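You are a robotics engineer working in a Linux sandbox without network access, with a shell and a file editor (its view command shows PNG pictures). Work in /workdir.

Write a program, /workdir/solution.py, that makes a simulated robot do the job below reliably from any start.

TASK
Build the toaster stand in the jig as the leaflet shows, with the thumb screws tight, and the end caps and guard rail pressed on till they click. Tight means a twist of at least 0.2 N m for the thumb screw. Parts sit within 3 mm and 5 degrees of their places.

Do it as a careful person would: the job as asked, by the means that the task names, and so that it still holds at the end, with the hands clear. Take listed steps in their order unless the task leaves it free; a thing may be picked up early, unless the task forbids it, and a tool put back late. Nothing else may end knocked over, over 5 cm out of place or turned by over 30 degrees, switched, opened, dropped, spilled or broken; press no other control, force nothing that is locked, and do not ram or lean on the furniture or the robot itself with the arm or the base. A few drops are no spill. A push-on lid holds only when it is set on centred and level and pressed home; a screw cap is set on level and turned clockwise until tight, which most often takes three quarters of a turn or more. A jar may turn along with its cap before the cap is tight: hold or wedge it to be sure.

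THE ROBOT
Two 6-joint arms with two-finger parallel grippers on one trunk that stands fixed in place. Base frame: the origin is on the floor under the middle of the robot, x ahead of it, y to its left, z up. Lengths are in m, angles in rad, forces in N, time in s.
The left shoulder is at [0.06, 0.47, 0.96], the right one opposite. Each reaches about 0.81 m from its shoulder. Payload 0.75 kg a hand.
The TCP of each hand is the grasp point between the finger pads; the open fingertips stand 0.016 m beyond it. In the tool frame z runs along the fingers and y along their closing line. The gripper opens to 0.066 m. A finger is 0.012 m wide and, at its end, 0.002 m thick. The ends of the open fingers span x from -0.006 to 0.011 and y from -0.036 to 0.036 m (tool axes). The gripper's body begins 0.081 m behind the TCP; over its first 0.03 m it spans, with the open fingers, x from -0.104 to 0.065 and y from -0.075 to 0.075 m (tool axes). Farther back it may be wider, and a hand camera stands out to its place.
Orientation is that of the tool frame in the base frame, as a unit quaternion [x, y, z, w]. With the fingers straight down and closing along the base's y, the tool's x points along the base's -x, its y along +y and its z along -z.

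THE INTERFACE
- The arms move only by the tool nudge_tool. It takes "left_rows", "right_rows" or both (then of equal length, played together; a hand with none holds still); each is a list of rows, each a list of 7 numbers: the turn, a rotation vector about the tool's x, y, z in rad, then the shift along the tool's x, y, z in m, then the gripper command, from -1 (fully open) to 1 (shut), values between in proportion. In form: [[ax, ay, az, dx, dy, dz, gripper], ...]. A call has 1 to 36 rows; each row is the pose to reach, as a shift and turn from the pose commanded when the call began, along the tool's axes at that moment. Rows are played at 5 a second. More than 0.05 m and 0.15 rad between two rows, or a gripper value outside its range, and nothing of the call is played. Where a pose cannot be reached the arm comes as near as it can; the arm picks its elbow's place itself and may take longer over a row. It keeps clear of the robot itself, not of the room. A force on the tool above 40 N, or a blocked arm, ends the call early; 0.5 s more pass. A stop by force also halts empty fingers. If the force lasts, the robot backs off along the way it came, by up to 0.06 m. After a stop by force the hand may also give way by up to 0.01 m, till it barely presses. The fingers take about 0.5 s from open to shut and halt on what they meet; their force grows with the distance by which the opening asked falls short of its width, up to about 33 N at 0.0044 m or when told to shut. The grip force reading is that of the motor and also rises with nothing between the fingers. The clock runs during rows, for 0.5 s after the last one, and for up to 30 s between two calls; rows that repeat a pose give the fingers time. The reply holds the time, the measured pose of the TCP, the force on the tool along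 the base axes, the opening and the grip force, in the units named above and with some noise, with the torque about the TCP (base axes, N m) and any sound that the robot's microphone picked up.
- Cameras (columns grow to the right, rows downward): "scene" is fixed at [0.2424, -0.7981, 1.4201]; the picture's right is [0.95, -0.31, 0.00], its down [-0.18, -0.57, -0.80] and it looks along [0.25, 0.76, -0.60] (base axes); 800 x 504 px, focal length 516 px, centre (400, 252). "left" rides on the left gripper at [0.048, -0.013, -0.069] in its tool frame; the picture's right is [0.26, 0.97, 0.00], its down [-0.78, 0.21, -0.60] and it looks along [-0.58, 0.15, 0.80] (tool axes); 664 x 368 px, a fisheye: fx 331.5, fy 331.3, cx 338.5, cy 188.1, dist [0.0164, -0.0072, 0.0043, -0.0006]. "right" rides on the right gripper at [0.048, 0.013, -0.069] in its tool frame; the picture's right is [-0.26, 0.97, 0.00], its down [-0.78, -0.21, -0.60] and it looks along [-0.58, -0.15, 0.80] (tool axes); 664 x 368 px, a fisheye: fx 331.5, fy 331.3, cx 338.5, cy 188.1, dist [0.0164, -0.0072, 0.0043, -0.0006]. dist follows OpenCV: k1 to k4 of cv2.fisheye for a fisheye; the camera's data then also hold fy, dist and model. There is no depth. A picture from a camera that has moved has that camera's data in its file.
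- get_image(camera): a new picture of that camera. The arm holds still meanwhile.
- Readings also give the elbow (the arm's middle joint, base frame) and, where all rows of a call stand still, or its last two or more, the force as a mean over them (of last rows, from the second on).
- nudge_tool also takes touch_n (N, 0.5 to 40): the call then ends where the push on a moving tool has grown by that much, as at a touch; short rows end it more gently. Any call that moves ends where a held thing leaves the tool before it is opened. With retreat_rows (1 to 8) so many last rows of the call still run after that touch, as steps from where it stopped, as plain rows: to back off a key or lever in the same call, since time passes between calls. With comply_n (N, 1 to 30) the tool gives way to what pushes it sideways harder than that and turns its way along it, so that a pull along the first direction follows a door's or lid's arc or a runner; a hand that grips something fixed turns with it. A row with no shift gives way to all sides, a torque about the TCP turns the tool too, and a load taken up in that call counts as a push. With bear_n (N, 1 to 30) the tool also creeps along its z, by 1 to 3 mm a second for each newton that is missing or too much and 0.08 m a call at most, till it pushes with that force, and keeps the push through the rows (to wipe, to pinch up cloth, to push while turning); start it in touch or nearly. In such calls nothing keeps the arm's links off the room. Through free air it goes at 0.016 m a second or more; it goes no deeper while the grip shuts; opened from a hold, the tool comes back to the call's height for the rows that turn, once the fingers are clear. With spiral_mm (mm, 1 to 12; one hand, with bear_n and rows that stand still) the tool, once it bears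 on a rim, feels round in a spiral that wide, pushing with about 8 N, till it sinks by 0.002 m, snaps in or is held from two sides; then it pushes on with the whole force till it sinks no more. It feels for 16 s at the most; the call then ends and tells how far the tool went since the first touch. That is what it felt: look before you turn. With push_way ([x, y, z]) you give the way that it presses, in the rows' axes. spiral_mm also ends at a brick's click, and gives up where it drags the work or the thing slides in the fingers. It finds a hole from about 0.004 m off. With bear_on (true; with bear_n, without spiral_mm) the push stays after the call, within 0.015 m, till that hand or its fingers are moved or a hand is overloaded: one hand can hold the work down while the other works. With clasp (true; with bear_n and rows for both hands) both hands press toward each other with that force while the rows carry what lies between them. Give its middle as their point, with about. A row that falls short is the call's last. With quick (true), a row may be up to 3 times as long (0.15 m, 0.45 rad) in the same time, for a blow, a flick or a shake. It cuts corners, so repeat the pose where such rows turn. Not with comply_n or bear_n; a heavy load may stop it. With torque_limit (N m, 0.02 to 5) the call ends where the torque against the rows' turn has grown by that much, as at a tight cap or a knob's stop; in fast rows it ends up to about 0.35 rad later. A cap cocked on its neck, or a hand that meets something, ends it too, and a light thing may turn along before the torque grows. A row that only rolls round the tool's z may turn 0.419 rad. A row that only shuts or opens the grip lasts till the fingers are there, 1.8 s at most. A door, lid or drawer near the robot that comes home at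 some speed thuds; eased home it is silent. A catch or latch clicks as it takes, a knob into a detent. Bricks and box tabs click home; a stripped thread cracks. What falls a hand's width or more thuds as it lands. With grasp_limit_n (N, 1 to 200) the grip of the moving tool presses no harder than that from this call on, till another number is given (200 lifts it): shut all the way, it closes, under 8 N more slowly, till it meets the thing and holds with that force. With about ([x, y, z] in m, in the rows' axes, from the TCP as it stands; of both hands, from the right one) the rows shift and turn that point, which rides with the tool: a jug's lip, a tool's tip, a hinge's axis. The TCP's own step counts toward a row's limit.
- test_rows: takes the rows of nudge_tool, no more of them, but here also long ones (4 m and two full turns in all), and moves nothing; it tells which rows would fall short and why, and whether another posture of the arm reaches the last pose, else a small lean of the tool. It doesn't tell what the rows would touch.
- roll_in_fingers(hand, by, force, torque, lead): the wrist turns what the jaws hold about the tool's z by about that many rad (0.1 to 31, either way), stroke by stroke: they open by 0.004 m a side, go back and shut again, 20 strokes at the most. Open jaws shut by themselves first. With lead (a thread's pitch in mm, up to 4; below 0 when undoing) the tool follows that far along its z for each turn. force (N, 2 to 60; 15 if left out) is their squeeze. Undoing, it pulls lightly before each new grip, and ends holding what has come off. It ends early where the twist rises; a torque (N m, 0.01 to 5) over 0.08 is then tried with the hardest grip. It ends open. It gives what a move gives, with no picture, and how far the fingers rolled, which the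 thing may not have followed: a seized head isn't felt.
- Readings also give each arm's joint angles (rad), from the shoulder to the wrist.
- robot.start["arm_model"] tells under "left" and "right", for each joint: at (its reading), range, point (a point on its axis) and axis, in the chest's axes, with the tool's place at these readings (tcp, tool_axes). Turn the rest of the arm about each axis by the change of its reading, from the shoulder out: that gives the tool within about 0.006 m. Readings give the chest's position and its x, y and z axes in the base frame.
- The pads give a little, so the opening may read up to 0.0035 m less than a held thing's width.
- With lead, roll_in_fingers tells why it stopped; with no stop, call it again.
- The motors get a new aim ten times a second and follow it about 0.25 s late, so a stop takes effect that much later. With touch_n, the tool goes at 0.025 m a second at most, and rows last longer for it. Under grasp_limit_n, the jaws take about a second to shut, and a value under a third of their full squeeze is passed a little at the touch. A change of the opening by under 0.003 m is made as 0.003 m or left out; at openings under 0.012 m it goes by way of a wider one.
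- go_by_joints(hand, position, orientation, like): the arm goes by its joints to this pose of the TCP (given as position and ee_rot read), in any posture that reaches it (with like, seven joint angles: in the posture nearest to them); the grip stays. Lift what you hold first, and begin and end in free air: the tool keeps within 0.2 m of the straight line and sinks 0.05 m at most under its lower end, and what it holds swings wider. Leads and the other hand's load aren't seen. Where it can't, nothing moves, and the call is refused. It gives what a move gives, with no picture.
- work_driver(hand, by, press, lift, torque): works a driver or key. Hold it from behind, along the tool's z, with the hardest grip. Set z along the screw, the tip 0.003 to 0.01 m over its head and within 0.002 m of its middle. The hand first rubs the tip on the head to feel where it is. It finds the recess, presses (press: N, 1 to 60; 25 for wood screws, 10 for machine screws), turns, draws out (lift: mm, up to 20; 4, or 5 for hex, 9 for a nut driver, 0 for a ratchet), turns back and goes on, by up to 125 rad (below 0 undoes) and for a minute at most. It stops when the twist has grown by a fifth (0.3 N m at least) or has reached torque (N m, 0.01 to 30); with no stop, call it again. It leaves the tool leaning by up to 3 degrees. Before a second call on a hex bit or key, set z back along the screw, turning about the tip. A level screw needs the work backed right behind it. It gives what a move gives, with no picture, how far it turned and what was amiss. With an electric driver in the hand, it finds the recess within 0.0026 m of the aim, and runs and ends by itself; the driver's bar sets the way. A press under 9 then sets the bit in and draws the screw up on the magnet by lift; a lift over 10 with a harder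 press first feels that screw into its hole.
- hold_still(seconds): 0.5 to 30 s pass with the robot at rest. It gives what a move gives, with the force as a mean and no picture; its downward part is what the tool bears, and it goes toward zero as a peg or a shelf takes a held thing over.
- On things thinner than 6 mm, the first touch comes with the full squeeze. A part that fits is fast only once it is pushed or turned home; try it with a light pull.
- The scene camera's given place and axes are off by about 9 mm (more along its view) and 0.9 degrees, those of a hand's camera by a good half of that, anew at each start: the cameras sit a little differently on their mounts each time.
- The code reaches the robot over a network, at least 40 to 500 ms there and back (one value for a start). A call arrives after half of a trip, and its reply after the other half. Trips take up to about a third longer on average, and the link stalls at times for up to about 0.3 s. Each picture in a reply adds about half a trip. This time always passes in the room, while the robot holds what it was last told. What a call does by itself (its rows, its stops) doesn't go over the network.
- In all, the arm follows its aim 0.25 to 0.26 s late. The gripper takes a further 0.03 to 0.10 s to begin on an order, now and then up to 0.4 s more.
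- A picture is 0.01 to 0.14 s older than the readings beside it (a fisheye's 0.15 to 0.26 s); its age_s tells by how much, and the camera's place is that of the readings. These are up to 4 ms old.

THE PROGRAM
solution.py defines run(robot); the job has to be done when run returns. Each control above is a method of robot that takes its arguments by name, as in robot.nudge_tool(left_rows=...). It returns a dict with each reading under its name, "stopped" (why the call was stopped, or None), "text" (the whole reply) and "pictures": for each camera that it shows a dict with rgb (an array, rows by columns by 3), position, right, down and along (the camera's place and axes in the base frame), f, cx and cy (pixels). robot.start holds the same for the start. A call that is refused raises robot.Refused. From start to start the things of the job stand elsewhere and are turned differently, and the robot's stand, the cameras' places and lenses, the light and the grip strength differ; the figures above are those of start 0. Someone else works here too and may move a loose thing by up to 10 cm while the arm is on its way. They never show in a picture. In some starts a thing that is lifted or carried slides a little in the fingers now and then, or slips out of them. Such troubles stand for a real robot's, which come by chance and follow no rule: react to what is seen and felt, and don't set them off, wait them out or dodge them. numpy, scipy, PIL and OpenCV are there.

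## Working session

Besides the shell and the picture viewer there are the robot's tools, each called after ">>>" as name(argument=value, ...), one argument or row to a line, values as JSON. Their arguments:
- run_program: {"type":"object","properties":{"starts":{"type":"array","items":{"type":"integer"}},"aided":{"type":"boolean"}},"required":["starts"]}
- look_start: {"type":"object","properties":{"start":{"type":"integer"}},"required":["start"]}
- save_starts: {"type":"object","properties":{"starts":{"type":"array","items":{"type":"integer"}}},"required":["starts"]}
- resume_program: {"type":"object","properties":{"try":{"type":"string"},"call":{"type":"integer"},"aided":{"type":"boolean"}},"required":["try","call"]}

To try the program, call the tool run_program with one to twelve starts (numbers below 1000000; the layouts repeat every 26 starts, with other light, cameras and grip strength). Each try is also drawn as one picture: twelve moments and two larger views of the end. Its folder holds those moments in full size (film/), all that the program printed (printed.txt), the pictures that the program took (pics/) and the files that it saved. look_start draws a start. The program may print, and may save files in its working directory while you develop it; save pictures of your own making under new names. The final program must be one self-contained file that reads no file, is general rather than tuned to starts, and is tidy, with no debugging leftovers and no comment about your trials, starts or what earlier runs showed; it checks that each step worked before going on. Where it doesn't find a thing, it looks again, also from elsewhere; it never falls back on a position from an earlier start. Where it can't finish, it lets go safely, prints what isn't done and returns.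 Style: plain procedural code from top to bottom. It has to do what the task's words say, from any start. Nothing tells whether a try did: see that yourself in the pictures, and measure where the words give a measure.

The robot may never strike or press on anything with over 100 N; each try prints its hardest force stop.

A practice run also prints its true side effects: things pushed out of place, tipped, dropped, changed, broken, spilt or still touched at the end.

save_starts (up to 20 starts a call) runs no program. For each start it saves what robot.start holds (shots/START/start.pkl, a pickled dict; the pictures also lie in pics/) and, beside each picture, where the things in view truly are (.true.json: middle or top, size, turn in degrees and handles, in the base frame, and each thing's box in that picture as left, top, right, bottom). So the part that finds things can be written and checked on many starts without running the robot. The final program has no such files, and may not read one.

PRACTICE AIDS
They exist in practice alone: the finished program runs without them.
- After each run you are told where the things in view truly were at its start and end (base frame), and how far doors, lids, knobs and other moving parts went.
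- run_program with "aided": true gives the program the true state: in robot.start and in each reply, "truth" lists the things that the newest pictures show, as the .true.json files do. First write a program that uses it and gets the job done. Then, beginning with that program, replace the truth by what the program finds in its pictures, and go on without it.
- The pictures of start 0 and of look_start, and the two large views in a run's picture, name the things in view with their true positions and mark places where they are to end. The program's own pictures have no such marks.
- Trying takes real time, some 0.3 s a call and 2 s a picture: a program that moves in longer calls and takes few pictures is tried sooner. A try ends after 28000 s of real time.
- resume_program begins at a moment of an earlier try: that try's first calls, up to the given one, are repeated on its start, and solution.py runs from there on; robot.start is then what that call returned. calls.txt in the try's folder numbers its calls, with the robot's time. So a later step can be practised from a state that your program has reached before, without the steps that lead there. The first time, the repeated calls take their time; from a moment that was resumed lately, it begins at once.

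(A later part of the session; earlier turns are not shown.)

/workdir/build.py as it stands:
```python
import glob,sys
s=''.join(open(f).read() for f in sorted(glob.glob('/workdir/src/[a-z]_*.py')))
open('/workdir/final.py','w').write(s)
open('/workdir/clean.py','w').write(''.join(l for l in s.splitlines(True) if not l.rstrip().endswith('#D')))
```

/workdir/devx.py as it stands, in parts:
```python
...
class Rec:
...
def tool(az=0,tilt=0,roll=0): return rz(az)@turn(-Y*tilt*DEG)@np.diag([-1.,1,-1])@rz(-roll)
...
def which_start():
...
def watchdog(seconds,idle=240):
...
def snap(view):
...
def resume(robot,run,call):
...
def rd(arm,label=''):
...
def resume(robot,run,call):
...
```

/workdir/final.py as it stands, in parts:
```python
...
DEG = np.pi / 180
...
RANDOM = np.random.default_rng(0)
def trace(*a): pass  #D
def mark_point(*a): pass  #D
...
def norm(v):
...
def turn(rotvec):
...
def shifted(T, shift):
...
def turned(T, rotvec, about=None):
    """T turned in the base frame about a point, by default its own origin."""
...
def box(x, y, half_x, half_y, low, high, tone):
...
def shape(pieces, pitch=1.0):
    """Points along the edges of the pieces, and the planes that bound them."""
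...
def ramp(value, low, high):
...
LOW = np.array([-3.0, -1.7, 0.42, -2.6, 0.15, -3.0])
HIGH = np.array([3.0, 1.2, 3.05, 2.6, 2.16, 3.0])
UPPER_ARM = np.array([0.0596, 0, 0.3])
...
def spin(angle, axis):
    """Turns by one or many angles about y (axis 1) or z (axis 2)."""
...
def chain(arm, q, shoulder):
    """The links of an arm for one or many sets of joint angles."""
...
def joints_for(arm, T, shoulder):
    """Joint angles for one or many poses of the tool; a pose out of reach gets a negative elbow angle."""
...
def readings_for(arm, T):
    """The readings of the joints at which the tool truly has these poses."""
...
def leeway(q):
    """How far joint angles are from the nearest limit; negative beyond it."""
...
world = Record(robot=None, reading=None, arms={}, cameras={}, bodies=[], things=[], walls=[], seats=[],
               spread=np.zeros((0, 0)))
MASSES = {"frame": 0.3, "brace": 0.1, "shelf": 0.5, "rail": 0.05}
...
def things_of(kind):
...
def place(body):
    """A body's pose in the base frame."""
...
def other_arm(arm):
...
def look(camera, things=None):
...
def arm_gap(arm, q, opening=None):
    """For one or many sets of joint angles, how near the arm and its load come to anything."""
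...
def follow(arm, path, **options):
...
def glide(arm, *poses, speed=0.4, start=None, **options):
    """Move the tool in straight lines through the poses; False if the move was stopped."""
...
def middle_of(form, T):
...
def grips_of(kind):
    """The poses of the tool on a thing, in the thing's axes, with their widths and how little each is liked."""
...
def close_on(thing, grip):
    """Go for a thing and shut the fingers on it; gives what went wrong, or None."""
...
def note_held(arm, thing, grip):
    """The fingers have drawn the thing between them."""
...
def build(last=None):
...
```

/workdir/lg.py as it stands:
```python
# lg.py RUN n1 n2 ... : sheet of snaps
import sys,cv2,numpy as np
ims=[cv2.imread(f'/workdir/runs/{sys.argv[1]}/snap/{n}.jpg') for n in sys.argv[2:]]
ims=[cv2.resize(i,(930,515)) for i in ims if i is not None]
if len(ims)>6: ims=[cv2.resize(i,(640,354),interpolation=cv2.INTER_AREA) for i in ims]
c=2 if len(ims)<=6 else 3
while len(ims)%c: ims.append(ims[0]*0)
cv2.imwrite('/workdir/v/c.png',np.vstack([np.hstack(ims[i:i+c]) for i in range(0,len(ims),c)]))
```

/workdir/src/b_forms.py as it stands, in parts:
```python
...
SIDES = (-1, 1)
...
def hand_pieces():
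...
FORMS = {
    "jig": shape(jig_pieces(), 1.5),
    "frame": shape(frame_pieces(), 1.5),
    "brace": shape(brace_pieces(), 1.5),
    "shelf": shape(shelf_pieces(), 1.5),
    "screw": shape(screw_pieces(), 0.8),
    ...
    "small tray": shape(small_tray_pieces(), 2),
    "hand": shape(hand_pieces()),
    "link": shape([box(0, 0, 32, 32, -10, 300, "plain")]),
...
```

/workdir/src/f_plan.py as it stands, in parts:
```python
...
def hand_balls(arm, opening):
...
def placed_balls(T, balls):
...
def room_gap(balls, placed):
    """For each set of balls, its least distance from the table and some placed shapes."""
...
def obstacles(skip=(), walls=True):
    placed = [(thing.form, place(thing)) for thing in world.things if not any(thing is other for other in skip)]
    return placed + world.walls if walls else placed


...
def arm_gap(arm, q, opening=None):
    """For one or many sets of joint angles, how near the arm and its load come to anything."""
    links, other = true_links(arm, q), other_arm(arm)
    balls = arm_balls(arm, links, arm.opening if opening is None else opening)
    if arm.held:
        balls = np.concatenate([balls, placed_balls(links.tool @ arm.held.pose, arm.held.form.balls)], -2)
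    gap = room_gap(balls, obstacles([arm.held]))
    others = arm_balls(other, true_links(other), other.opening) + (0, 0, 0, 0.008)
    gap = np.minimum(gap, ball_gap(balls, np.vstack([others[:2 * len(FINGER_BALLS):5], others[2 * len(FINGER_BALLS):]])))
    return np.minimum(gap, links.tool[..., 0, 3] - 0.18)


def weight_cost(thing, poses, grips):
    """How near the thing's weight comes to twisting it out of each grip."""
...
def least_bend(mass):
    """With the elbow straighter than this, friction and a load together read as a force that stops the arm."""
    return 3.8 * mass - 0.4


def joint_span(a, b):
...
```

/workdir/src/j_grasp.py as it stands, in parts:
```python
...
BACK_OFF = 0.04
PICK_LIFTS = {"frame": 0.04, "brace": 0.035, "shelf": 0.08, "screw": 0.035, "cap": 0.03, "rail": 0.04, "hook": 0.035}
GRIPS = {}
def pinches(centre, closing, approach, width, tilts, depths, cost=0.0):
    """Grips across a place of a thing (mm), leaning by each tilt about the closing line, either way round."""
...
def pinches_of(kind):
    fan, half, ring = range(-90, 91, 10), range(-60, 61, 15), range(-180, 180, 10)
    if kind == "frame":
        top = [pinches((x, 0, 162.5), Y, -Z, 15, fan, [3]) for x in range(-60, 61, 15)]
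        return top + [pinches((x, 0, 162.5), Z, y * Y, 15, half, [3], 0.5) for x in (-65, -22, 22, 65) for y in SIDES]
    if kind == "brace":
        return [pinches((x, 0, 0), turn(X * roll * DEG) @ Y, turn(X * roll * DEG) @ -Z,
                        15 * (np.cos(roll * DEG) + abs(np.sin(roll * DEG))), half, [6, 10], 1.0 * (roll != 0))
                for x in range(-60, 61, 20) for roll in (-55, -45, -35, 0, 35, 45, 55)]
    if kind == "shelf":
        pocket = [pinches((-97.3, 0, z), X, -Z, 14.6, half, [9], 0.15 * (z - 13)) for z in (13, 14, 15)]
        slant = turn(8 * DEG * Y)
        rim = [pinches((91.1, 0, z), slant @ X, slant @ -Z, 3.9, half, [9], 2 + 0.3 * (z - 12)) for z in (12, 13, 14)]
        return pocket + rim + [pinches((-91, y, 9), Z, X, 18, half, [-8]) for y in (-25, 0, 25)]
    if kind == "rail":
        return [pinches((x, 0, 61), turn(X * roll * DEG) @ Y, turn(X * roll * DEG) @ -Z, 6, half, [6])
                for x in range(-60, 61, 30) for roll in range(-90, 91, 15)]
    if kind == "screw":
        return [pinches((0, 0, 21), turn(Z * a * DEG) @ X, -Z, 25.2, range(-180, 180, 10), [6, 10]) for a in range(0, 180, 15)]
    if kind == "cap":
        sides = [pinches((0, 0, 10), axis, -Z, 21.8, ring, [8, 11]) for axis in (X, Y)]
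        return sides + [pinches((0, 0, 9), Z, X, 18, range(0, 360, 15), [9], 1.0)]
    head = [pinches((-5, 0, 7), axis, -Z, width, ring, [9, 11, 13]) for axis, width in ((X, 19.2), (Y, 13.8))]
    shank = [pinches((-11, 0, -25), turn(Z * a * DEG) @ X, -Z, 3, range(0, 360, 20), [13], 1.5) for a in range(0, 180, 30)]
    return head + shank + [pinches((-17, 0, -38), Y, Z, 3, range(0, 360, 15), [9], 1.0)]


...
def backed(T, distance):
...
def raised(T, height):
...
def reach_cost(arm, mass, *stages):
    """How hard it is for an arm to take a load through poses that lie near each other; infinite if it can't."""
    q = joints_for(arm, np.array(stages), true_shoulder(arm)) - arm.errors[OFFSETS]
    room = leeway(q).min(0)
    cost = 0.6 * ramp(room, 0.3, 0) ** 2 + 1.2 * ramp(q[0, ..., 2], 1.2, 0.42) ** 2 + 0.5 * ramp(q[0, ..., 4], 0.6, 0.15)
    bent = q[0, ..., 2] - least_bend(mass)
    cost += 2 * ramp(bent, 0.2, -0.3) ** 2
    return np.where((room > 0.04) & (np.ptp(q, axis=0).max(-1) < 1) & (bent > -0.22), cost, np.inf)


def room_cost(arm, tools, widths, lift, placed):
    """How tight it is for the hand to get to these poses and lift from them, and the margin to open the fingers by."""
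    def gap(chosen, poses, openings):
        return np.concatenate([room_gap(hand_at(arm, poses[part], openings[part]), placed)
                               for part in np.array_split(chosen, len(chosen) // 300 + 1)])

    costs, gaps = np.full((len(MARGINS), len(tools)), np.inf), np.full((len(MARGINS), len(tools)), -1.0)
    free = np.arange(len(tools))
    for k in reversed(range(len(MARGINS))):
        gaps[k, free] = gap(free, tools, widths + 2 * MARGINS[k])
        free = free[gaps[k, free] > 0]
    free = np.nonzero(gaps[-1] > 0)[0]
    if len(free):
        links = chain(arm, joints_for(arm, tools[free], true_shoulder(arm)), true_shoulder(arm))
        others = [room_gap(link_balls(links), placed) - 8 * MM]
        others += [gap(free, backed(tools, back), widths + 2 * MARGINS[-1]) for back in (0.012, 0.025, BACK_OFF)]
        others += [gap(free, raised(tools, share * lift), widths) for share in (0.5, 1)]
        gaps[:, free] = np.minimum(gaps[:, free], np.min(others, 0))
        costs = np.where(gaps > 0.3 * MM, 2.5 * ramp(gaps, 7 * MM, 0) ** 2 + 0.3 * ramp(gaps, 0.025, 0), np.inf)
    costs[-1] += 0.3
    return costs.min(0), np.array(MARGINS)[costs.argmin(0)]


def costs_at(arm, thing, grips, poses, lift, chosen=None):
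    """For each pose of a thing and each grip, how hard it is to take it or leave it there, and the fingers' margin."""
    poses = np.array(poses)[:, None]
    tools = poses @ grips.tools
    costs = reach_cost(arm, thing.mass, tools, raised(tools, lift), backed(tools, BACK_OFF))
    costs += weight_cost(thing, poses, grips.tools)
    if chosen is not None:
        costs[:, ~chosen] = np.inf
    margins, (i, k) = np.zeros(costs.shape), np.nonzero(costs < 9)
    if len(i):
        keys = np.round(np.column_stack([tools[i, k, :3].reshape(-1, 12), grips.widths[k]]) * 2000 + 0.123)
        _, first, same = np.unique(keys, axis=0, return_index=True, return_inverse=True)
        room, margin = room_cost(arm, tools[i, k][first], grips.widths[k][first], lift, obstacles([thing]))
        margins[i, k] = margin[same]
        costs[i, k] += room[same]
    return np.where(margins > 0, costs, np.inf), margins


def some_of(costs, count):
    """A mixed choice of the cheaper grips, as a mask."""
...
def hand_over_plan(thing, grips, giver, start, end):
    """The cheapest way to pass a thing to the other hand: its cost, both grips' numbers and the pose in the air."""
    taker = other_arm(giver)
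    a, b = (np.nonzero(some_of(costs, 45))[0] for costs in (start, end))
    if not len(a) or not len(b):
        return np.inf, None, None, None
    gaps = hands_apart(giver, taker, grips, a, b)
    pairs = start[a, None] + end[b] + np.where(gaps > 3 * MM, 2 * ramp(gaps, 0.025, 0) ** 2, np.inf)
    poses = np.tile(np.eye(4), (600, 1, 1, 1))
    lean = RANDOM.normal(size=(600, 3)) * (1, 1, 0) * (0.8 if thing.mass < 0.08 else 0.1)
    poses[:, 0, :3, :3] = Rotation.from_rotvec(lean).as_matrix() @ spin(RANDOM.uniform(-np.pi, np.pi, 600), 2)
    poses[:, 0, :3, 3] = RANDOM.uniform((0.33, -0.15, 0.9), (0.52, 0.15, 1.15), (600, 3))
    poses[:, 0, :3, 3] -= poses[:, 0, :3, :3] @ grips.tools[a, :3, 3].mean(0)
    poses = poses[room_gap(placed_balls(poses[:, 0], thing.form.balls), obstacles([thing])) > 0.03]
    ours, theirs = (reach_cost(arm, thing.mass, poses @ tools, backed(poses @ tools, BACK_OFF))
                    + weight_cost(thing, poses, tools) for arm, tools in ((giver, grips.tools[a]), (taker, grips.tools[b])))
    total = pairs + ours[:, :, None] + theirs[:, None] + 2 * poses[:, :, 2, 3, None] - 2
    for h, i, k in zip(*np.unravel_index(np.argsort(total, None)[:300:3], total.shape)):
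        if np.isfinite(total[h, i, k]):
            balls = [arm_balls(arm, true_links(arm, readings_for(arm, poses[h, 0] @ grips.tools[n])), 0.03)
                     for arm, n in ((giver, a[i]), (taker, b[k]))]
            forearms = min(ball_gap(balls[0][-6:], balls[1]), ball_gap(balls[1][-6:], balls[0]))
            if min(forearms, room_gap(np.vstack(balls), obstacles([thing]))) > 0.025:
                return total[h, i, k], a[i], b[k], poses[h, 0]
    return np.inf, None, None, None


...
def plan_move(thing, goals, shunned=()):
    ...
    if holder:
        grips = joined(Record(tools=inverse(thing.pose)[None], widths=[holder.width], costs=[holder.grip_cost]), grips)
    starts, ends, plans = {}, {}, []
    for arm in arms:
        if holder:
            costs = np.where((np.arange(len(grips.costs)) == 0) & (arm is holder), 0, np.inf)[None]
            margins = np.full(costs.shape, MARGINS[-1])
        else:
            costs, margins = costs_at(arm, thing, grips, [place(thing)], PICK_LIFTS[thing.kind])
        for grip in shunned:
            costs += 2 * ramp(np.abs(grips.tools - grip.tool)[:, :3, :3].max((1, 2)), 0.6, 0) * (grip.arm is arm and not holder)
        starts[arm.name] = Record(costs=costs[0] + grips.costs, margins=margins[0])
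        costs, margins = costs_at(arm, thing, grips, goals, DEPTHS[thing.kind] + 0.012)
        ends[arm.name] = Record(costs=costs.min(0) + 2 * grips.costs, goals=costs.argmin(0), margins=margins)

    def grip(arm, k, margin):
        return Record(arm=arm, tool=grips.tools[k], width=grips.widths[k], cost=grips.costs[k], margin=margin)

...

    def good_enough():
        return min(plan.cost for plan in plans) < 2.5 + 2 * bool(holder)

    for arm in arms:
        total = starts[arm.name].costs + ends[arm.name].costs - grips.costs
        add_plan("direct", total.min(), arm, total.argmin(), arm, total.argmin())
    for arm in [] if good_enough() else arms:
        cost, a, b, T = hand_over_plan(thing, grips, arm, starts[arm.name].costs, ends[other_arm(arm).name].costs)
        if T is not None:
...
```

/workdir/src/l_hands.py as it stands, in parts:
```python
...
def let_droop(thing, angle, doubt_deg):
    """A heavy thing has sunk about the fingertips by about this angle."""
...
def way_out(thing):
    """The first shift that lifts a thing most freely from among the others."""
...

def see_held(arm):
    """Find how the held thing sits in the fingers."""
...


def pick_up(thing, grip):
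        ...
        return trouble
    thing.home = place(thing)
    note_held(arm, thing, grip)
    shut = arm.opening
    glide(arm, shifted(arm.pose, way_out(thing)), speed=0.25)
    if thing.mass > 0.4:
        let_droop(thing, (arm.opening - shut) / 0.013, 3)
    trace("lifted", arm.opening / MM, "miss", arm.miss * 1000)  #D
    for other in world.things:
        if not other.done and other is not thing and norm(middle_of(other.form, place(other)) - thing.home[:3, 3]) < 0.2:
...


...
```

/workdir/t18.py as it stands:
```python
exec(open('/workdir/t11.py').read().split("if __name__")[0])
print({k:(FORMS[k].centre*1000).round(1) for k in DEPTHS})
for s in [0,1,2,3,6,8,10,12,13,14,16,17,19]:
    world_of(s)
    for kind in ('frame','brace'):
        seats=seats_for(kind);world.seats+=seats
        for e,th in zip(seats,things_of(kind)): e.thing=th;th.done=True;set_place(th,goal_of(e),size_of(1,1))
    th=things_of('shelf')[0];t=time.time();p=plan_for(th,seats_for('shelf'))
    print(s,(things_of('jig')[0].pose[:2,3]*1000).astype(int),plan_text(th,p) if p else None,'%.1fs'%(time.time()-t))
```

>>> run_program(
  starts=[10],
)

```text
start 10: the program ran to its end; ended at 130 s after 60 calls; force stops 0; side effects: none; picture: runs/022_start10/film.png
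truly, at the start (base frame, m): assembly jig middle [0.553, -0.24, 0.764], turned -90.0 degrees; side frame middle [0.468, -0.61, 0.851], turned 90.0 degrees; side frame middle [0.468, -0.675, 0.851], turned 90.0 degrees; cross brace middle [0.468, -0.468, 0.764], turned 0.0 degrees; cross brace middle [0.468, -0.512, 0.764], turned 0.0 degrees; cross brace middle [0.468, -0.556, 0.764], turned 0.0 degrees; steel shelf middle [0.473, 0.072, 0.77], turned 0.0 degrees; utensil hook middle [0.359, -0.227, 0.754], turned 81.0 degrees; utensil hook middle [0.368, -0.19, 0.784], turned -92.0 degrees; utensil hook middle [0.373, -0.102, 0.754], turned 161.0 degrees; utensil hook middle [0.368, -0.29, 0.784], turned -90.0 degrees; utensil hook middle [0.373, -0.403, 0.754], turned 101.0 degrees; guard rail middle [0.473, 0.215, 0.781], turned 0.0 degrees; thumb screw middle [0.308, -0.053, 0.749], turned 61.0 degrees; end cap middle [0.311, -0.272, 0.758], turned -90.0 degrees; thumb screw middle [0.285, -0.13, 0.758], turned -128.0 degrees
truly, at the end (base frame, m): assembly jig middle [0.553, -0.24, 0.764], turned -90.0 degrees; side frame middle [0.468, -0.61, 0.851], turned 90.0 degrees; side frame middle [0.468, -0.675, 0.851], turned 90.0 degrees; cross brace middle [0.468, -0.468, 0.764], turned 0.0 degrees; cross brace middle [0.468, -0.512, 0.764], turned 0.0 degrees; cross brace middle [0.468, -0.556, 0.764], turned 0.0 degrees; steel shelf middle [0.473, 0.072, 0.77], turned 0.0 degrees; utensil hook middle [0.359, -0.227, 0.754], turned 81.0 degrees; utensil hook middle [0.368, -0.19, 0.784], turned -92.0 degrees; utensil hook middle [0.373, -0.102, 0.754], turned 161.0 degrees; utensil hook middle [0.368, -0.29, 0.784], turned -90.0 degrees; utensil hook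 middle [0.373, -0.403, 0.754], turned 101.0 degrees; guard rail middle [0.473, 0.215, 0.781], turned 0.0 degrees; thumb screw middle [0.308, -0.053, 0.749], turned 61.0 degrees; end cap middle [0.311, -0.272, 0.758], turned -90.0 degrees; thumb screw middle [0.285, -0.13, 0.758], turned -128.0 degrees
```

```bash
cd /workdir; cat runs/022_start10/log.txt | cut -c1-150
```

```text
2 6/1 q3 0.90 [-5.0 10.0] 0.15  [23.4 -1.9 2.0] 23.6 [-35.0 0.3] moved [-4.8 9.0]
4 8/1 q3 0.90 [-5.0 10.0] 0.40  [23.7 -2.7 3.4] 24.1 [-35.8 -1.5] moved [-4.6 9.4]
6 10/1 q3 0.90 [5.0 -10.0] 0.15  [-20.1 2.9 -5.0] 20.9 [-5.7 -16.2] moved [5.0 -9.9]
8 12/1 q3 0.90 [5.0 -10.0] 0.40  [-20.2 1.6 -4.7] 20.8 [-4.4 -17.3] moved [4.7 -9.6]
10 15/1 q3 0.90 [-10.0 0.0] 0.15  [20.3 -2.5 2.1] 20.6 [-35.2 -9.2] moved [-9.6 -1.2]
12 18/1 q3 0.90 [-10.0 0.0] 0.40  [15.8 -1.6 -0.4] 15.9 [-34.7 -9.4] moved [-9.7 -0.4]
14 21/1 q3 0.90 [0.0 10.0] 0.15  [10.2 -0.9 4.0] 11.0 [-9.8 -6.9] moved [0.8 10.8]
16 23/1 q3 0.90 [10.0 10.0] 0.40  [0.8 -0.6 5.0] 5.10 [-3.9 -5.3] moved [9.4 10.4]
18 25/1 q3 0.90 [-10.0 -10.0] 0.40  [3.1 0.2 -6.9] 7.57 [-35.4 -15.7] moved [-9.8 -10.0]
20 27/1 q3 0.90 [-10.0 10.0] 1  [23.0 -2.2 3.1] 23.3 [-32.8 -6.5] moved [-10.2 10.7]
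22 30/1 q3 0.65 [-5.0 10.0] 0.15  [29.3 -3.4 3.3] 29.7 [-38.2 -1.1] moved [-4.6 9.3]
24 32/1 q3 0.65 [-5.0 10.0] 0.40  [28.5 -3.4 4.1] 29.0 [-40.5 3.0] moved [-3.9 8.2]
26 35/1 q3 0.65 [5.0 -10.0] 0.15  [-24.7 1.5 -5.8] 25.4 [-7.0 -15.0] moved [5.2 -10.2]
28 36/1 q3 0.65 [5.0 -10.0] 0.40  [-23.9 2.9 -5.9] 24.8 [-1.1 -25.2] moved [3.7 -7.7]
30 39/1 q3 0.65 [-10.0 0.0] 0.15  [18.9 -2.1 2.4] 19.2 [-37.6 -11.3] moved [-9.4 -1.1]
32 40/1 q3 0.65 [-10.0 0.0] 0.40  [28.9 -2.5 7.7] 30.0 [-36.6 -3.1] moved [-9.7 -0.3]
34 44/1 q3 0.65 [0.0 10.0] 0.15  [20.5 -1.3 2.2] 20.7 [-12.8 -5.1] moved [1.3 10.3]
36 46/1 q3 0.65 [10.0 10.0] 0.40  [2.5 -0.5 4.6] 5.26 [-7.4 -2.2] moved [10.2 9.5]
38 48/1 q3 0.65 [-10.0 -10.0] 0.40  [-0.5 0.1 -5.0] 5.03 [-36.8 -13.8] moved [-9.9 -10.5]
40 50/1 q3 0.65 [-10.0 10.0] 1  [27.9 -3.0 5.8] 28.7 [-36.8 -2.6] moved [-9.7 9.7]
42 53/1 q3 0.48 [-5.0 10.0] 0.15  [31.7 -2.7 4.5] 32.1 [-40.5 2.0] moved [-4.2 8.5]
44 55/1 q3 0.48 [-5.0 10.0] 0.40  [30.6 -3.9 4.6] 31.2 [-39.4 -0.4] moved [-4.5 9.1]
46 57/1 q3 0.48 [5.0 -10.0] 0.15  [-24.7 2.7 -5.8] 25.5 [-4.5 -19.7] moved [4.5 -9.1]
48 59/1 q3 0.48 [5.0 -10.0] 0.40  [-23.8 3.0 -5.6] 24.6 [-3.1 -22.2] moved [4.1 -8.4]
50 62/1 q3 0.48 [-10.0 0.0] 0.15  [22.5 -1.2 3.3] 22.8 [-32.8 -9.4] moved [-10.9 1.4]
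52 64/1 q3 0.48 [-10.0 0.0] 0.40  [25.5 -2.1 5.8] 26.2 [-40.5 4.0] moved [-8.9 -2.7]
54 67/1 q3 0.48 [0.0 10.0] 0.15  [32.0 -2.7 1.7] 32.2 [-17.8 -10.9] moved [2.1 11.7]
56 70/1 q3 0.48 [10.0 10.0] 0.40  [-20.2 1.7 -1.3] 20.3 [-2.9 -11.5] moved [9.0 11.8]
58 72/1 q3 0.48 [-10.0 -10.0] 0.40  [-2.8 -0.2 -5.5] 6.17 [-33.0 -16.4] moved [-11.1 -9.8]
60 74/1 q3 0.48 [-10.0 10.0] 1  [30.9 -2.5 4.4] 31.3 [-37.2 1.6] moved [-9.9 8.6]
```

```bash
cd /workdir; cat > solution.py <<'E'
exec(open('/workdir/final.py').read());exec(open('/workdir/devx.py').read())
def swung(arm, q, swings):
    links = chain(arm, q + np.pad(swings, ((0, 0), (1, 3))), arm.shoulder)
    return joints_for(arm, np.array([shifted(links.tool[0], wrist - links.wrist[0]) for wrist in links.wrist]), arm.shoulder)
def run(robot):
    watchdog(600);robot=Rec(robot);resume(robot,'014_start10',166);arm=world.arms['left']
    th=things_of('shelf')[0];g=grips_of('shelf')
    k=[k for k in range(len(g.costs)) if g.tools[k,0,3]<0 and g.tools[k,1,2]<-.7 and g.tools[k,0,1]>.9][0]
    grip=Record(arm=arm,tool=g.tools[k],width=g.widths[k],cost=0,margin=.009)
    trace(close_on(th,grip));note_held(arm,th,grip);mark_point('held');rd(arm,'shut');q0=arm.q.copy()
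    for i in range(1,12):
        c=swung(arm,q0,[(0,0),(-.02*i,-.03-.004*i)])
        r=follow(arm,[c[1]]);rd(arm,'up %s gap %.0f'%((arm.q-q0)[1:3].round(3),arm_gap(arm,arm.q)*1000))
    snap(look('scene'))
E
```

```text
(no output)
```

>>> resume_program(
  try="014_start10",
  call=166,
)

```text
start 10: the program ran to its end; ended at 420 s after 18 calls; force stops 10, the hardest at 40 N; side effects: ts shelf is still touched; picture: runs/023_start10/film.png
truly, at the start (base frame, m): assembly jig middle [0.553, -0.24, 0.764], turned -90.0 degrees; side frame middle [0.468, -0.61, 0.851], turned 90.0 degrees; side frame middle [0.468, -0.675, 0.851], turned 90.0 degrees; cross brace middle [0.468, -0.468, 0.764], turned 0.0 degrees; cross brace middle [0.468, -0.512, 0.764], turned 0.0 degrees; cross brace middle [0.468, -0.556, 0.764], turned 0.0 degrees; steel shelf middle [0.473, 0.072, 0.77], turned 0.0 degrees; utensil hook middle [0.359, -0.227, 0.754], turned 81.0 degrees; utensil hook middle [0.368, -0.19, 0.784], turned -92.0 degrees; utensil hook middle [0.373, -0.102, 0.754], turned 161.0 degrees; utensil hook middle [0.368, -0.29, 0.784], turned -90.0 degrees; utensil hook middle [0.373, -0.403, 0.754], turned 101.0 degrees; guard rail middle [0.473, 0.215, 0.781], turned 0.0 degrees; thumb screw middle [0.308, -0.053, 0.749], turned 61.0 degrees; end cap middle [0.311, -0.272, 0.758], turned -90.0 degrees; thumb screw middle [0.285, -0.13, 0.758], turned -128.0 degrees
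truly, at the end (base frame, m): assembly jig middle [0.553, -0.24, 0.764], turned -90.0 degrees; side frame middle [0.553, -0.11, 0.854], turned -90.0 degrees; side frame middle [0.553, -0.37, 0.854], turned 90.0 degrees; cross brace middle [0.494, -0.239, 0.809], turned 90.0 degrees; cross brace middle [0.614, -0.239, 0.809], turned 90.0 degrees; cross brace middle [0.554, -0.24, 0.809], turned 90.0 degrees; steel shelf middle [0.457, 0.087, 0.773], turned 2.0 degrees; utensil hook middle [0.359, -0.227, 0.754], turned 81.0 degrees; utensil hook middle [0.368, -0.19, 0.784], turned -92.0 degrees; utensil hook middle [0.373, -0.102, 0.754], turned 161.0 degrees; utensil hook middle [0.368, -0.29, 0.784], turned -90.0 degrees; utensil hook middle [0.373, -0.403, 0.754], turned 101.0 degrees; guard rail middle [0.473, 0.215, 0.781], turned 0.0 degrees; thumb screw middle [0.308, -0.053, 0.749], turned 61.0 degrees; end cap middle [0.311, -0.272, 0.758], turned -90.0 degrees; thumb screw middle [0.285, -0.13, 0.758], turned -128.0 degrees
```

```bash
cd /workdir; cat runs/023_start10/log.txt | cut -c1-200
```

```text
168 6/1 pre-grasp shelf 1 (0.81 125) 
169 7/1 bring 1.19 0.10
170 8/1 near (0.84 493) 
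171 10/1 bring 0.42 0.21
172 11/1 shut 14.9 of 14.6
172 11/1 None
172 11/1 CK held
172 11/1 shut p [469.7 -14.9 784.1] F [-8.6 15.6 5.3] T*10 [0.7 -1.1 -0.8] op 14.9 ff 32.8 lag [-1.5 -8.1 -11.7 -2.1 -3.1 -1.9]
173 13/1 up [-0.003 -0.039] gap 14 p [472.7 -16.2 795.6] F [6.2 -10.9 -19.9] T*10 [-7.1 -1.1 -2.3] op 15.1 ff 32.7 lag [-0.9 -61.6 -21.3 -21.8 4.0 -24.3]
174 15/1 !! nudge_tool stopped in row 2 (left hand): the force on the tool passed its limit at 40 N (the readings are from after the stop); the commanded pose is now the measured one ()
174 15/1 up [-0.002 -0.036] gap 16 p [470.0 -15.7 792.5] F [3.0 -5.6 -3.1] T*10 [-1.2 1.8 1.5] op 15.0 ff 32.6 lag [0.0 0.0 0.0 0.0 0.0 0.0]
175 18/1 !! nudge_tool stopped in row 3 (left hand): the force on the tool passed its limit at 40 N (the readings are from after the stop); the commanded pose is now the measured one ()
175 18/1 up [-0.003 -0.06 ] gap 14 p [470.1 -16.8 799.3] F [1.7 -4.3 -3.1] T*10 [-4.3 1.5 1.8] op 15.1 ff 33.0 lag [0.0 0.0 0.0 0.0 0.0 0.0]
176 20/1 !! nudge_tool stopped in row 3 (left hand): the force on the tool passed its limit at 40 N (the readings are from after the stop); the commanded pose is now the measured one ()
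176 20/1 up [-0.004 -0.057] gap 16 p [469.4 -13.3 798.3] F [3.2 -5.4 -3.3] T*10 [-3.0 -0.5 0.9] op 15.3 ff 33.2 lag [0.0 0.0 0.0 0.0 0.0 0.0]
177 21/1 !! nudge_tool stopped in row 5 (left hand): the force on the tool passed its limit at 40 N (the readings are from after the stop); the commanded pose is now the measured one ()
177 21/1 up [-0.004 -0.059] gap 16 p [467.3 -11.8 796.8] F [1.9 -3.8 -3.3] T*10 [-2.4 -0.9 1.0] op 15.3 ff 33.2 lag [0.0 0.0 0.0 0.0 0.0 0.0]
178 23/1 !! nudge_tool stopped in row 4 (left hand): the force on the tool passed its limit at 40 N (the readings are from after the stop); the commanded pose is now the measured one ()
178 23/1 up [-0.004 -0.059] gap 14 p [465.2 -10.2 795.3] F [1.5 -3.8 -1.8] T*10 [-4.0 1.2 1.7] op 15.3 ff 33.3 lag [0.0 0.0 0.0 0.0 0.0 0.0]
179 25/1 !! nudge_tool stopped in row 4 (left hand): the force on the tool passed its limit at 40 N (the readings are from after the stop); the commanded pose is now the measured one ()
179 25/1 up [-0.004 -0.058] gap 13 p [464.1 -7.4 794.3] F [3.2 -5.4 -3.5] T*10 [-2.8 -0.8 1.1] op 15.4 ff 33.1 lag [0.0 0.0 0.0 0.0 0.0 0.0]
180 27/1 !! nudge_tool stopped in row 4 (left hand): the force on the tool passed its limit at 40 N (the readings are from after the stop); the commanded pose is now the measured one ()
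180 27/1 up [-0.005 -0.075] gap 15 p [462.5 -8.5 798.3] F [1.8 -4.5 -2.3] T*10 [-1.0 -2.5 1.4] op 15.9 ff 33.0 lag [0.0 0.0 0.0 0.0 0.0 0.0]
181 29/1 !! nudge_tool stopped in row 3 (left hand): the force on the tool passed its limit at 40 N (the readings are from after the stop); the commanded pose is now the measured one ()
181 29/1 up [-0.006 -0.07 ] gap 13 p [461.6 -6.4 797.0] F [2.0 -4.7 -3.0] T*10 [-1.9 -1.8 1.2] op 15.8 ff 32.8 lag [0.0 0.0 0.0 0.0 0.0 0.0]
182 31/1 !! nudge_tool stopped in row 4 (left hand): the force on the tool passed its limit at 40 N (the readings are from after the stop); the commanded pose is now the measured one ()
182 31/1 up [-0.006 -0.068] gap 10 p [459.7 -2.8 795.3] F [-0.7 2.1 -1.9] T*10 [-1.3 -1.8 -0.1] op 16.2 ff 33.4 lag [0.0 0.0 0.0 0.0 0.0 0.0]
183 33/1 !! nudge_tool stopped in row 3 (left hand): the force on the tool passed its limit at 40 N (the readings are from after the stop); the commanded pose is now the measured one ()
183 33/1 up [-0.007 -0.064] gap 8 p [458.7 -1.1 794.2] F [0.6 -2.1 -2.3] T*10 [-1.3 -1.4 -0.6] op 15.9 ff 32.3 lag [0.0 0.0 0.0 0.0 0.0 0.0]
```

View /workdir/shots/0/pics/000_scene.png

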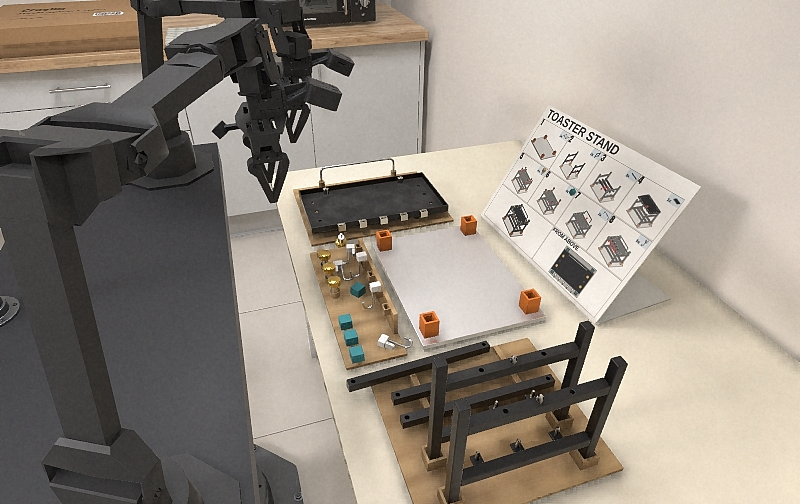

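```bash
cd /workdir; cat t11.py; cat tr.py | head -30
```

```text
exec(open('/workdir/final.py').read());exec(open('/workdir/devx.py').read())
def trace(*a): pass
def world_of(s):
    class F: start=pickle.load(open(f'/workdir/shots/{s}/start.pkl','rb'))
    set_up(F);world.seats=[];ts=shots_truth(s);init_truth(ts,False);tray=things_of('small tray')[0];sp=size_of(1,1)
    for k in ('cap','screw'):
        for T in seats_of(k): add_thing(k,T,sp)
    for t in ts:
        if t['name']=='utensil hook':
            R=np.eye(3) if t['tilt']<20 else turn(np.pi*X) if t['tilt']>170 else turn(RANDOM.choice([-1,1])*83*DEG*X)
            R=rz(t['yaw']+90)@R;add_thing('hook',pose(np.array(t['centre'])-R@(-.014,0,-.015),R),sp)
desc=lambda th,g,P:grip_text(g,P)
if __name__=='__main__':
  V='-v' in sys.argv
  for s in [int(a) for a in sys.argv[1:] if a[0]!='-']:
    world_of(s);t0=time.time();line=''
    for kind in DEPTHS:
        seats=seats_for(kind);world.seats+=seats;line+=' '+kind+':'
        for _ in seats:
            free=[e for e in seats if not e.thing];todo=[t for t in things_of(kind) if not t.done]
            if not todo: break
            th=todo[0];t=time.time();p=plan_for(th,free if kind=='hook' else free[:1])
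            line+=' '+('%s%.1f'%(p.way[0],p.cost) if p else 'XXX')
            if V and p: print(kind,p.way,'%.2f'%p.cost,desc(th,p.first,place(th)),'->',desc(th,p.last,p.between if p.way=='put down' else goal_of(p.seat,p.turns)),'%.1fs'%(time.time()-t))
            e=getattr(p,'seat',free[0]);e.thing=th;th.done=True;set_place(th,goal_of(e),size_of(1,1))
    print(s,(things_of('jig')[0].pose[:2,3]*1000).astype(int),line,'%.0fs'%(time.time()-t0),flush=True)
import json,sys,pickle
def things(s):
    out={}
    for c in ('scene','left','right'):
        for t in json.load(open(f'shots/{s}/pics/000_{c}.true.json'))['things']:
            out[(t['name'],tuple(t['centre']))]=t
    return sorted(out.values(),key=lambda t:(t['name'],t['centre'][1]))
if __name__=='__main__':
  for s in map(int,sys.argv[1:]):
    d=pickle.load(open(f'shots/{s}/start.pkl','rb'))
    print('start',s,'chest',d['chest position'],d['chest axes'][0],'cam',d['pictures']['scene']['position'],d['pictures']['scene']['f'], 'sh',d['arm_model']['left']['point'][1],d['arm_model']['right']['point'][1])
    for t in things(s):
        print('  ',t['name'],t['centre'],t['yaw'],t['tilt'],t['foot_top_z'],{k:v for k,v in t.items() if k not in('name','centre','yaw','tilt','foot_top_z','box','size')})
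```

```bash
cd /workdir; python - <<'E'
p='src/j_grasp.py';s=open(p).read()
old=s[s.index('        slant = turn(8 * DEG * Y)'):s.index('    if kind == "rail":')]
s=s.replace(old,'''        return pocket + [pinches((-91, y, 9), Z, X, 18, half, [-8]) for y in (-25, 25)]
''')
s=s.replace('''    bent = q[0, ..., 2] - least_bend(mass)
    cost += 2 * ramp(bent, 0.2, -0.3) ** 2
    return np.where((room > 0.04) & (np.ptp(q, axis=0).max(-1) < 1) & (bent > -0.22), cost, np.inf)''','''    usable = (room > 0.04) & (np.ptp(q, axis=0).max(-1) < 1) & (q[0, ..., 2] > least_bend(mass))
    return np.where(usable, cost + ramp(q[0, ..., 2] - least_bend(mass), 0.4, 0) ** 2, np.inf)''')
s=s.replace('def costs_at(arm, thing, grips, poses, lift, chosen=None):','def costs_at(arm, thing, grips, poses, lift, chosen=None, load=None):')
s=s.replace('costs = reach_cost(arm, thing.mass, tools, raised(tools, lift), backed(tools, BACK_OFF))','costs = reach_cost(arm, thing.mass if load is None else load, tools, raised(tools, lift), backed(tools, BACK_OFF))')
s=s.replace('[place(thing)], PICK_LIFTS[thing.kind])','[place(thing)], PICK_LIFTS[thing.kind], load=min(thing.mass, 0.25))')
s=s.replace('"shelf": 0.08, "screw": 0.035','"shelf": 0.04, "screw": 0.035')
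s=s.replace('''    a, b = (np.nonzero(some_of(costs, 45))[0] for costs in (start, end))''','''    a, b = (np.nonzero(some_of(each.costs, 45))[0] for each in (start, end))''')
s=s.replace('pairs = start[a, None] + end[b] +','pairs = start.costs[a, None] + end.costs[b] +')
old=s[s.index('    ours, theirs = (reach_cost(arm, thing.mass, poses @ tools'):s.index('    total = pairs +')]
s=s.replace(old,'''    ours, theirs = (reach_cost(arm, thing.mass, poses @ tools, backed(poses @ tools, BACK_OFF))
                    + weight_cost(thing, poses, tools) + way_cost(thing, readings_for(arm, poses @ tools), q)
                    for arm, tools, q in ((giver, grips.tools[a], start.q[a]), (taker, grips.tools[b], end.q[b])))
''')
s=s.replace('''def room_cost(''','''def way_cost(thing, a, b):
    return (0.5 + 8 * thing.mass) * joint_span(a, b)


def room_cost(''')
s=s.replace('''starts[arm.name] = Record(costs=costs[0] + grips.costs, margins=margins[0])''','''starts[arm.name] = Record(costs=costs[0] + grips.costs, margins=margins[0], q=readings_for(arm, place(thing) @ grips.tools))''')
s=s.replace('''goals=costs.argmin(0), margins=margins)''','''goals=costs.argmin(0), margins=margins,
                                q=readings_for(arm, np.array(goals)[costs.argmin(0)] @ grips.tools))''')
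s=s.replace('''        total = starts[arm.name].costs + ends[arm.name].costs - grips.costs
''','''        start, end = starts[arm.name], ends[arm.name]
        total = start.costs + end.costs - grips.costs + way_cost(thing, start.q, end.q)
''')
s=s.replace('hand_over_plan(thing, grips, arm, starts[arm.name].costs, ends[other_arm(arm).name].costs)','hand_over_plan(thing, grips, arm, starts[arm.name], ends[other_arm(arm).name])')
s=s.replace('''    poses = np.tile(np.eye(4), (600, 1, 1, 1))
    lean = RANDOM.normal(size=(600, 3)) * (1, 1, 0) * (0.8 if thing.mass < 0.08 else 0.1)
    poses[:, 0, :3, :3] = Rotation.from_rotvec(lean).as_matrix() @ spin(RANDOM.uniform(-np.pi, np.pi, 600), 2)
    poses[:, 0, :3, 3] = RANDOM.uniform((0.33, -0.15, 0.9), (0.52, 0.15, 1.15), (600, 3))
''','''    count = min(4000, 1200000 // pairs.size, 30000 // len(a))
    poses = np.tile(np.eye(4), (count, 1, 1, 1))
    lean = RANDOM.normal(size=(count, 3)) * (1, 1, 0) * (0.8 if thing.mass < 0.08 else 0.1 * (thing.mass < 0.4))
    poses[:, 0, :3, :3] = Rotation.from_rotvec(lean).as_matrix() @ spin(RANDOM.uniform(-np.pi, np.pi, count), 2)
    poses[:, 0, :3, 3] = RANDOM.uniform((0.3, -0.15, 0.9), (0.52, 0.15, 1.15), (count, 3))
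''')
s=s.replace('return min(plan.cost for plan in plans) < 2.5 + 2 * bool(holder)','return min(plan.cost for plan in plans) < 3 + 2 * bool(holder)')
open(p,'w').write(s)

p='src/f_plan.py';s=open(p).read()
s=s.replace('    return 3.8 * mass - 0.4','    return 4.4 * mass - 0.6')
s=s.replace('''    return placed + world.walls if walls else placed''','''    return placed + world.walls + [(FORMS["stand"], np.eye(4))] if walls else placed''')
s=s.replace('return np.minimum(gap, links.tool[..., 0, 3] - 0.18)','return np.minimum(gap, balls[..., :-6 if not arm.held else None, 0].min(-1) * 0 + links.tool[..., 0, 3] - 0.18)') if False else s
open(p,'w').write(s)
p='src/b_forms.py';s=open(p).read()
s=s.replace('''    "hand": shape(hand_pieces()),''','''    "stand": shape([box(0, 0, 180, 600, 0, 840, "plain")] + [box(60, y * 470, 75, 75, 840, 1000, "plain") for y in SIDES]),
    "hand": shape(hand_pieces()),''')
open(p,'w').write(s)

p='src/l_hands.py';s=open(p).read()
s=s.replace('''    thing.home = place(thing)
    note_held(arm, thing, grip)
    shut = arm.opening
    glide(arm, shifted(arm.pose, way_out(thing)), speed=0.25)
    if thing.mass > 0.4:
        let_droop(thing, (arm.opening - shut) / 0.013, 3)
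''','''    thing.home = place(thing)
    note_held(arm, thing, grip)
    if thing.kind == "shelf":
        slide_nearer(arm)
    glide(arm, shifted(arm.pose, way_out(thing)), speed=0.25)
    if thing.kind == "shelf":
        let_droop(thing, 2 * DEG, 2)
''')
s=s.replace('if thing.mass > 0.4:\n        let_droop(thing, 0, 3)','if thing.kind == "shelf":\n        let_droop(thing, 0, 2)')
s=s.replace('''def see_held(arm):''','''def slide_nearer(arm):
    """Draw the held thing along its tray till the elbow is bent enough to lift it."""
    thing, wanted = arm.held, least_bend(arm.held.mass) + 0.1
    middle, placed = middle_of(thing.form, place(thing)), obstacles([thing, *things_of("shelf tray")])
    steps = np.vstack([np.zeros(3), RANDOM.uniform((-0.11, -0.04, -0.35), (0, 0.04, 0.35), (500, 3))])
    tools = np.array([[shifted(turned(arm.pose, yaw * Z, middle), (x, y, -0.002)) for x, y, yaw in share * steps] for share in (0.5, 1)])
    balls = np.concatenate([placed_balls(tools, hand_balls(arm, arm.opening)), placed_balls(tools @ thing.pose, thing.form.balls)], -2)
    q = readings_for(arm, tools[-1])
    merit = np.minimum(q[:, 2], wanted) - np.linalg.norm(steps * (1, 1, 0.2), axis=1) - ramp(leeway(q), 0.15, 0)
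    merit -= ramp(room_gap(balls, placed).min(0), 0.014, 0.006)
    trace("slide", steps[merit.argmax()] * 1000, arm.q[2], q[merit.argmax(), 2])  #D
    if arm.q[2] < wanted:
        thing.mass = 0.0
        glide(arm, tools[-1, merit.argmax()], speed=0.2, free=False)
        thing.mass = MASSES[thing.kind]
        rd(arm, "slid")  #D


def see_held(arm):''')
open(p,'w').write(s)
E
python build.py; python t18.py
```

```text
{'frame': array([  0. ,   0.5, 104.1]), 'brace': array([0., 0., 0.]), 'shelf': array([-4.1,  0. ,  3.5]), 'screw': array([ 0. ,  0. , 16.3]), 'cap': array([0., 0., 9.]), 'rail': array([ 0. ,  0. , 49.5]), 'hook': array([-6.3,  0. , -2. ])}
0 [603 -40] hand over 11.19 l t45 az-0 m9 [-97   4  23] -> r t90 az15 m9 [-82 -26   9] shelf 0.1s
1 [553 -40] hand over 10.43 l t45 az-0 m9 [-97   4  23] -> r t90 az15 m9 [-82 -26   9] shelf 0.1s
2 [603 -90] hand over 10.42 l t45 az-0 m9 [-97   4  23] -> r t90 az15 m9 [-84 -20   9] shelf 0.1s
3 [ 573 -189] hand over 10.54 l t45 az2 m9 [-97   4  23] -> r t90 az3 m9 [-83 -28   9] shelf 0.2s
6 [ 553 -190] hand over 10.82 l t45 az-0 m9 [-97   4  23] -> r t90 az0 m9 [-83 -28   9] shelf 0.2s
8 [ 603 -140] hand over 10.28 l t45 az-0 m9 [-97   4  23] -> r t90 az0 m9 [-83 -28   9] shelf 0.1s
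10 [ 553 -240] hand over 11.20 l t45 az-0 m9 [-97   4  23] -> r t90 az0 m9 [-83 -28   9] shelf 0.2s
12 [ 653 -190] hand over 11.88 l t45 az-1 m9 [-97   4  23] -> r t90 az0 m9 [-83 -28   9] shelf 0.1s
13 [553 -90] hand over 9.76 l t45 az-0 m9 [-97   4  23] -> r t90 az15 m9 [-84 -20   9] shelf 0.1s
14 [ 553 -140] hand over 9.80 l t45 az2 m9 [-97   4  23] -> r t90 az0 m9 [-83 -28   9] shelf 0.1s
16 [ 603 -240] None 0.0s
17 [ 603 -190] hand over 10.89 l t45 az-0 m9 [-97   4  23] -> r t90 az0 m9 [-83 -28   9] shelf 0.2s
19 [ 653 -140] hand over 11.16 l t45 az-0 m9 [-97   4  23] -> r t90 az0 m9 [-83 -28   9] shelf 0.1s
```

```bash
cd /workdir; python - <<'E'
import pickle
d=pickle.load(open('shots/0/start.pkl','rb'));print(d['arm_model']['left']['range'])
E
sed -i 's/HIGH = np.array(\[3.0, 1.2, 3.05/HIGH = np.array([3.0, 1.24, 3.05/' src/d_arms.py; python build.py; python t18.py | grep ^16; cat > solution.py <<'E'
exec(open('/workdir/final.py').read());exec(open('/workdir/devx.py').read())
def run(robot):
    watchdog(900);robot=Rec(robot);resume(robot,*{10:('014_start10',166),9:('014_start9',231)}[which_start()])
    build('shelf');mark_point('end')
E
```

```text
[[-3.05433, 3.05433], [-1.81514, 1.22173], [0.0, 0.0], [0.03491, 3.10669], [-3.05433, 3.05433], [-1.8326, 2.19911], [-3.05433, 3.05433]]
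16 [ 603 -240] hand over 12.77 l t45 az-0 m9 [-97   4  23] -> r t90 az0 m9 [-83 -28   9] shelf 0.1s
```

>>> resume_program(
  try="014_start10",
  call=166,
)

```text
start 10: the program ran to its end; ended at 476 s after 37 calls; force stops 0; side effects: none; picture: runs/024_start10/film.png
truly, at the start (base frame, m): assembly jig middle [0.553, -0.24, 0.764], turned -90.0 degrees; side frame middle [0.468, -0.61, 0.851], turned 90.0 degrees; side frame middle [0.468, -0.675, 0.851], turned 90.0 degrees; cross brace middle [0.468, -0.468, 0.764], turned 0.0 degrees; cross brace middle [0.468, -0.512, 0.764], turned 0.0 degrees; cross brace middle [0.468, -0.556, 0.764], turned 0.0 degrees; steel shelf middle [0.473, 0.072, 0.77], turned 0.0 degrees; utensil hook middle [0.359, -0.227, 0.754], turned 81.0 degrees; utensil hook middle [0.368, -0.19, 0.784], turned -92.0 degrees; utensil hook middle [0.373, -0.102, 0.754], turned 161.0 degrees; utensil hook middle [0.368, -0.29, 0.784], turned -90.0 degrees; utensil hook middle [0.373, -0.403, 0.754], turned 101.0 degrees; guard rail middle [0.473, 0.215, 0.781], turned 0.0 degrees; thumb screw middle [0.308, -0.053, 0.749], turned 61.0 degrees; end cap middle [0.311, -0.272, 0.758], turned -90.0 degrees; thumb screw middle [0.285, -0.13, 0.758], turned -128.0 degrees
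truly, at the end (base frame, m): assembly jig middle [0.553, -0.24, 0.764], turned -90.0 degrees; side frame middle [0.553, -0.11, 0.854], turned -90.0 degrees; side frame middle [0.553, -0.37, 0.854], turned 90.0 degrees; cross brace middle [0.494, -0.239, 0.809], turned 90.0 degrees; cross brace middle [0.614, -0.239, 0.809], turned 90.0 degrees; cross brace middle [0.554, -0.24, 0.809], turned 90.0 degrees; steel shelf middle [0.547, -0.24, 0.931], turned -90.0 degrees; utensil hook middle [0.359, -0.227, 0.754], turned 81.0 degrees; utensil hook middle [0.368, -0.19, 0.784], turned -92.0 degrees; utensil hook middle [0.373, -0.102, 0.754], turned 161.0 degrees; utensil hook middle [0.368, -0.29, 0.784], turned -90.0 degrees; utensil hook middle [0.373, -0.403, 0.754], turned 101.0 degrees; guard rail middle [0.473, 0.215, 0.781], turned 0.0 degrees; end cap middle [0.311, -0.272, 0.758], turned -90.0 degrees; thumb screw middle [0.285, -0.13, 0.758], turned -128.0 degrees; end cap middle [0.311, -0.314, 0.758], turned -90.0 degrees
```

```bash
cd /workdir; cat runs/024_start10/log.txt | cut -c1-220
```

```text
166 1/1 CK shelf
166 1/1 PLAN shelf 1 hand over 10.95 l t45 az0 m9 [-97   4  23] -> r t90 az0 m9 [-83 -28   9] shelf
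168 6/1 pre-grasp shelf 1 (0.80 123) 
169 8/1 bring 1.18 -0.24
170 9/1 near (0.82 488) 
171 10/1 bring 0.64 -0.09
172 12/1 shut 14.9 of 14.6
172 12/1 slide [-88.0 14.8 -340.2] 1.03 1.68
173 21/1 slid p [355.0 5.0 785.8] F [5.0 -12.6 -5.4] T*10 [2.3 -1.4 1.4] op 14.9 ff 33.2 lag [7.7 -28.1 4.8 -2.0 -2.8 8.8]
174 24/1 lifted 15.1 miss [0.8 4.5 -6.8 -1.5 6.4 31.8]
175 26/2 held (0.79 294) [0.0 0.0 0.0 0.0 0.0 0.0] op 15.1 
175 26/2 CK shelf
175 26/2 PLAN shelf 1 hand over 8.80 l t46 az-19 m5 [-98   4  24] -> r t90 az0 m9 [-83 -28   9] shelf
177 33/2 held (0.80 276) [0.5 -0.1 0.0 0.1 -0.0 0.3] op 15.1 
179 39/2 observer (0.87 486) [0.6 -0.1 -0.1 0.1 -0.0 0.2] op 15.1 
183 58/3 pre-grasp shelf 1 (0.87 358) 
184 60/3 bring 1.20 -1.05
185 61/3 near (0.86 456) 
186 63/3 bring 0.70 0.60
187 64/3 shut 14.4 of 18.0
191 72/3 held (0.83 233) [0.0 0.0 0.0 0.0 0.0 0.0] op 14.3 
191 72/3 CK shelf
191 72/3 PLAN shelf 1 direct 2.18 r t87 az41 m5 [-82 -27   8] -> r t87 az0 m9 [-82 -27   8] shelf
192 80/3 CK hover
193 81/3 held (0.86 218) [-0.1 0.1 -0.1 0.1 0.1 -0.2] op 14.3 
193 81/3 doubt 1.03
195 90/3 observer (0.76 473) (0.76 165) [-0.2 0.3 -0.1 0.3 0.1 -0.2] op 14.3 
195 90/3 doubt 0.53
196 93/3 bring 0.42 -1.05
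197 96/4 sink 6.00 is 7.51 0.33 13.9
198 99/4 sink -2.00 is 1.79 0.60 12.9
199 103/4 sink -3.00 is 2.77 0.57 12.9
203 111/4 left (0.89 305) [-0.0 0.2 -0.3 -1.4 0.6 0.6] 
203 111/4 CK end
```

```bash
cd /workdir; head -3 runs/024_start10/calls.txt | cut -c1-200; tail -3 runs/024_start10/calls.txt | cut -c1-200; python lg.py 024_start10 179 191 195 203
```

```text
1 6.9 s nudge_tool
2 9.4 s nudge_tool
3 9.8 s get_image
201 473.5 s nudge_tool
202 475.4 s nudge_tool
203 475.8 s get_image
```

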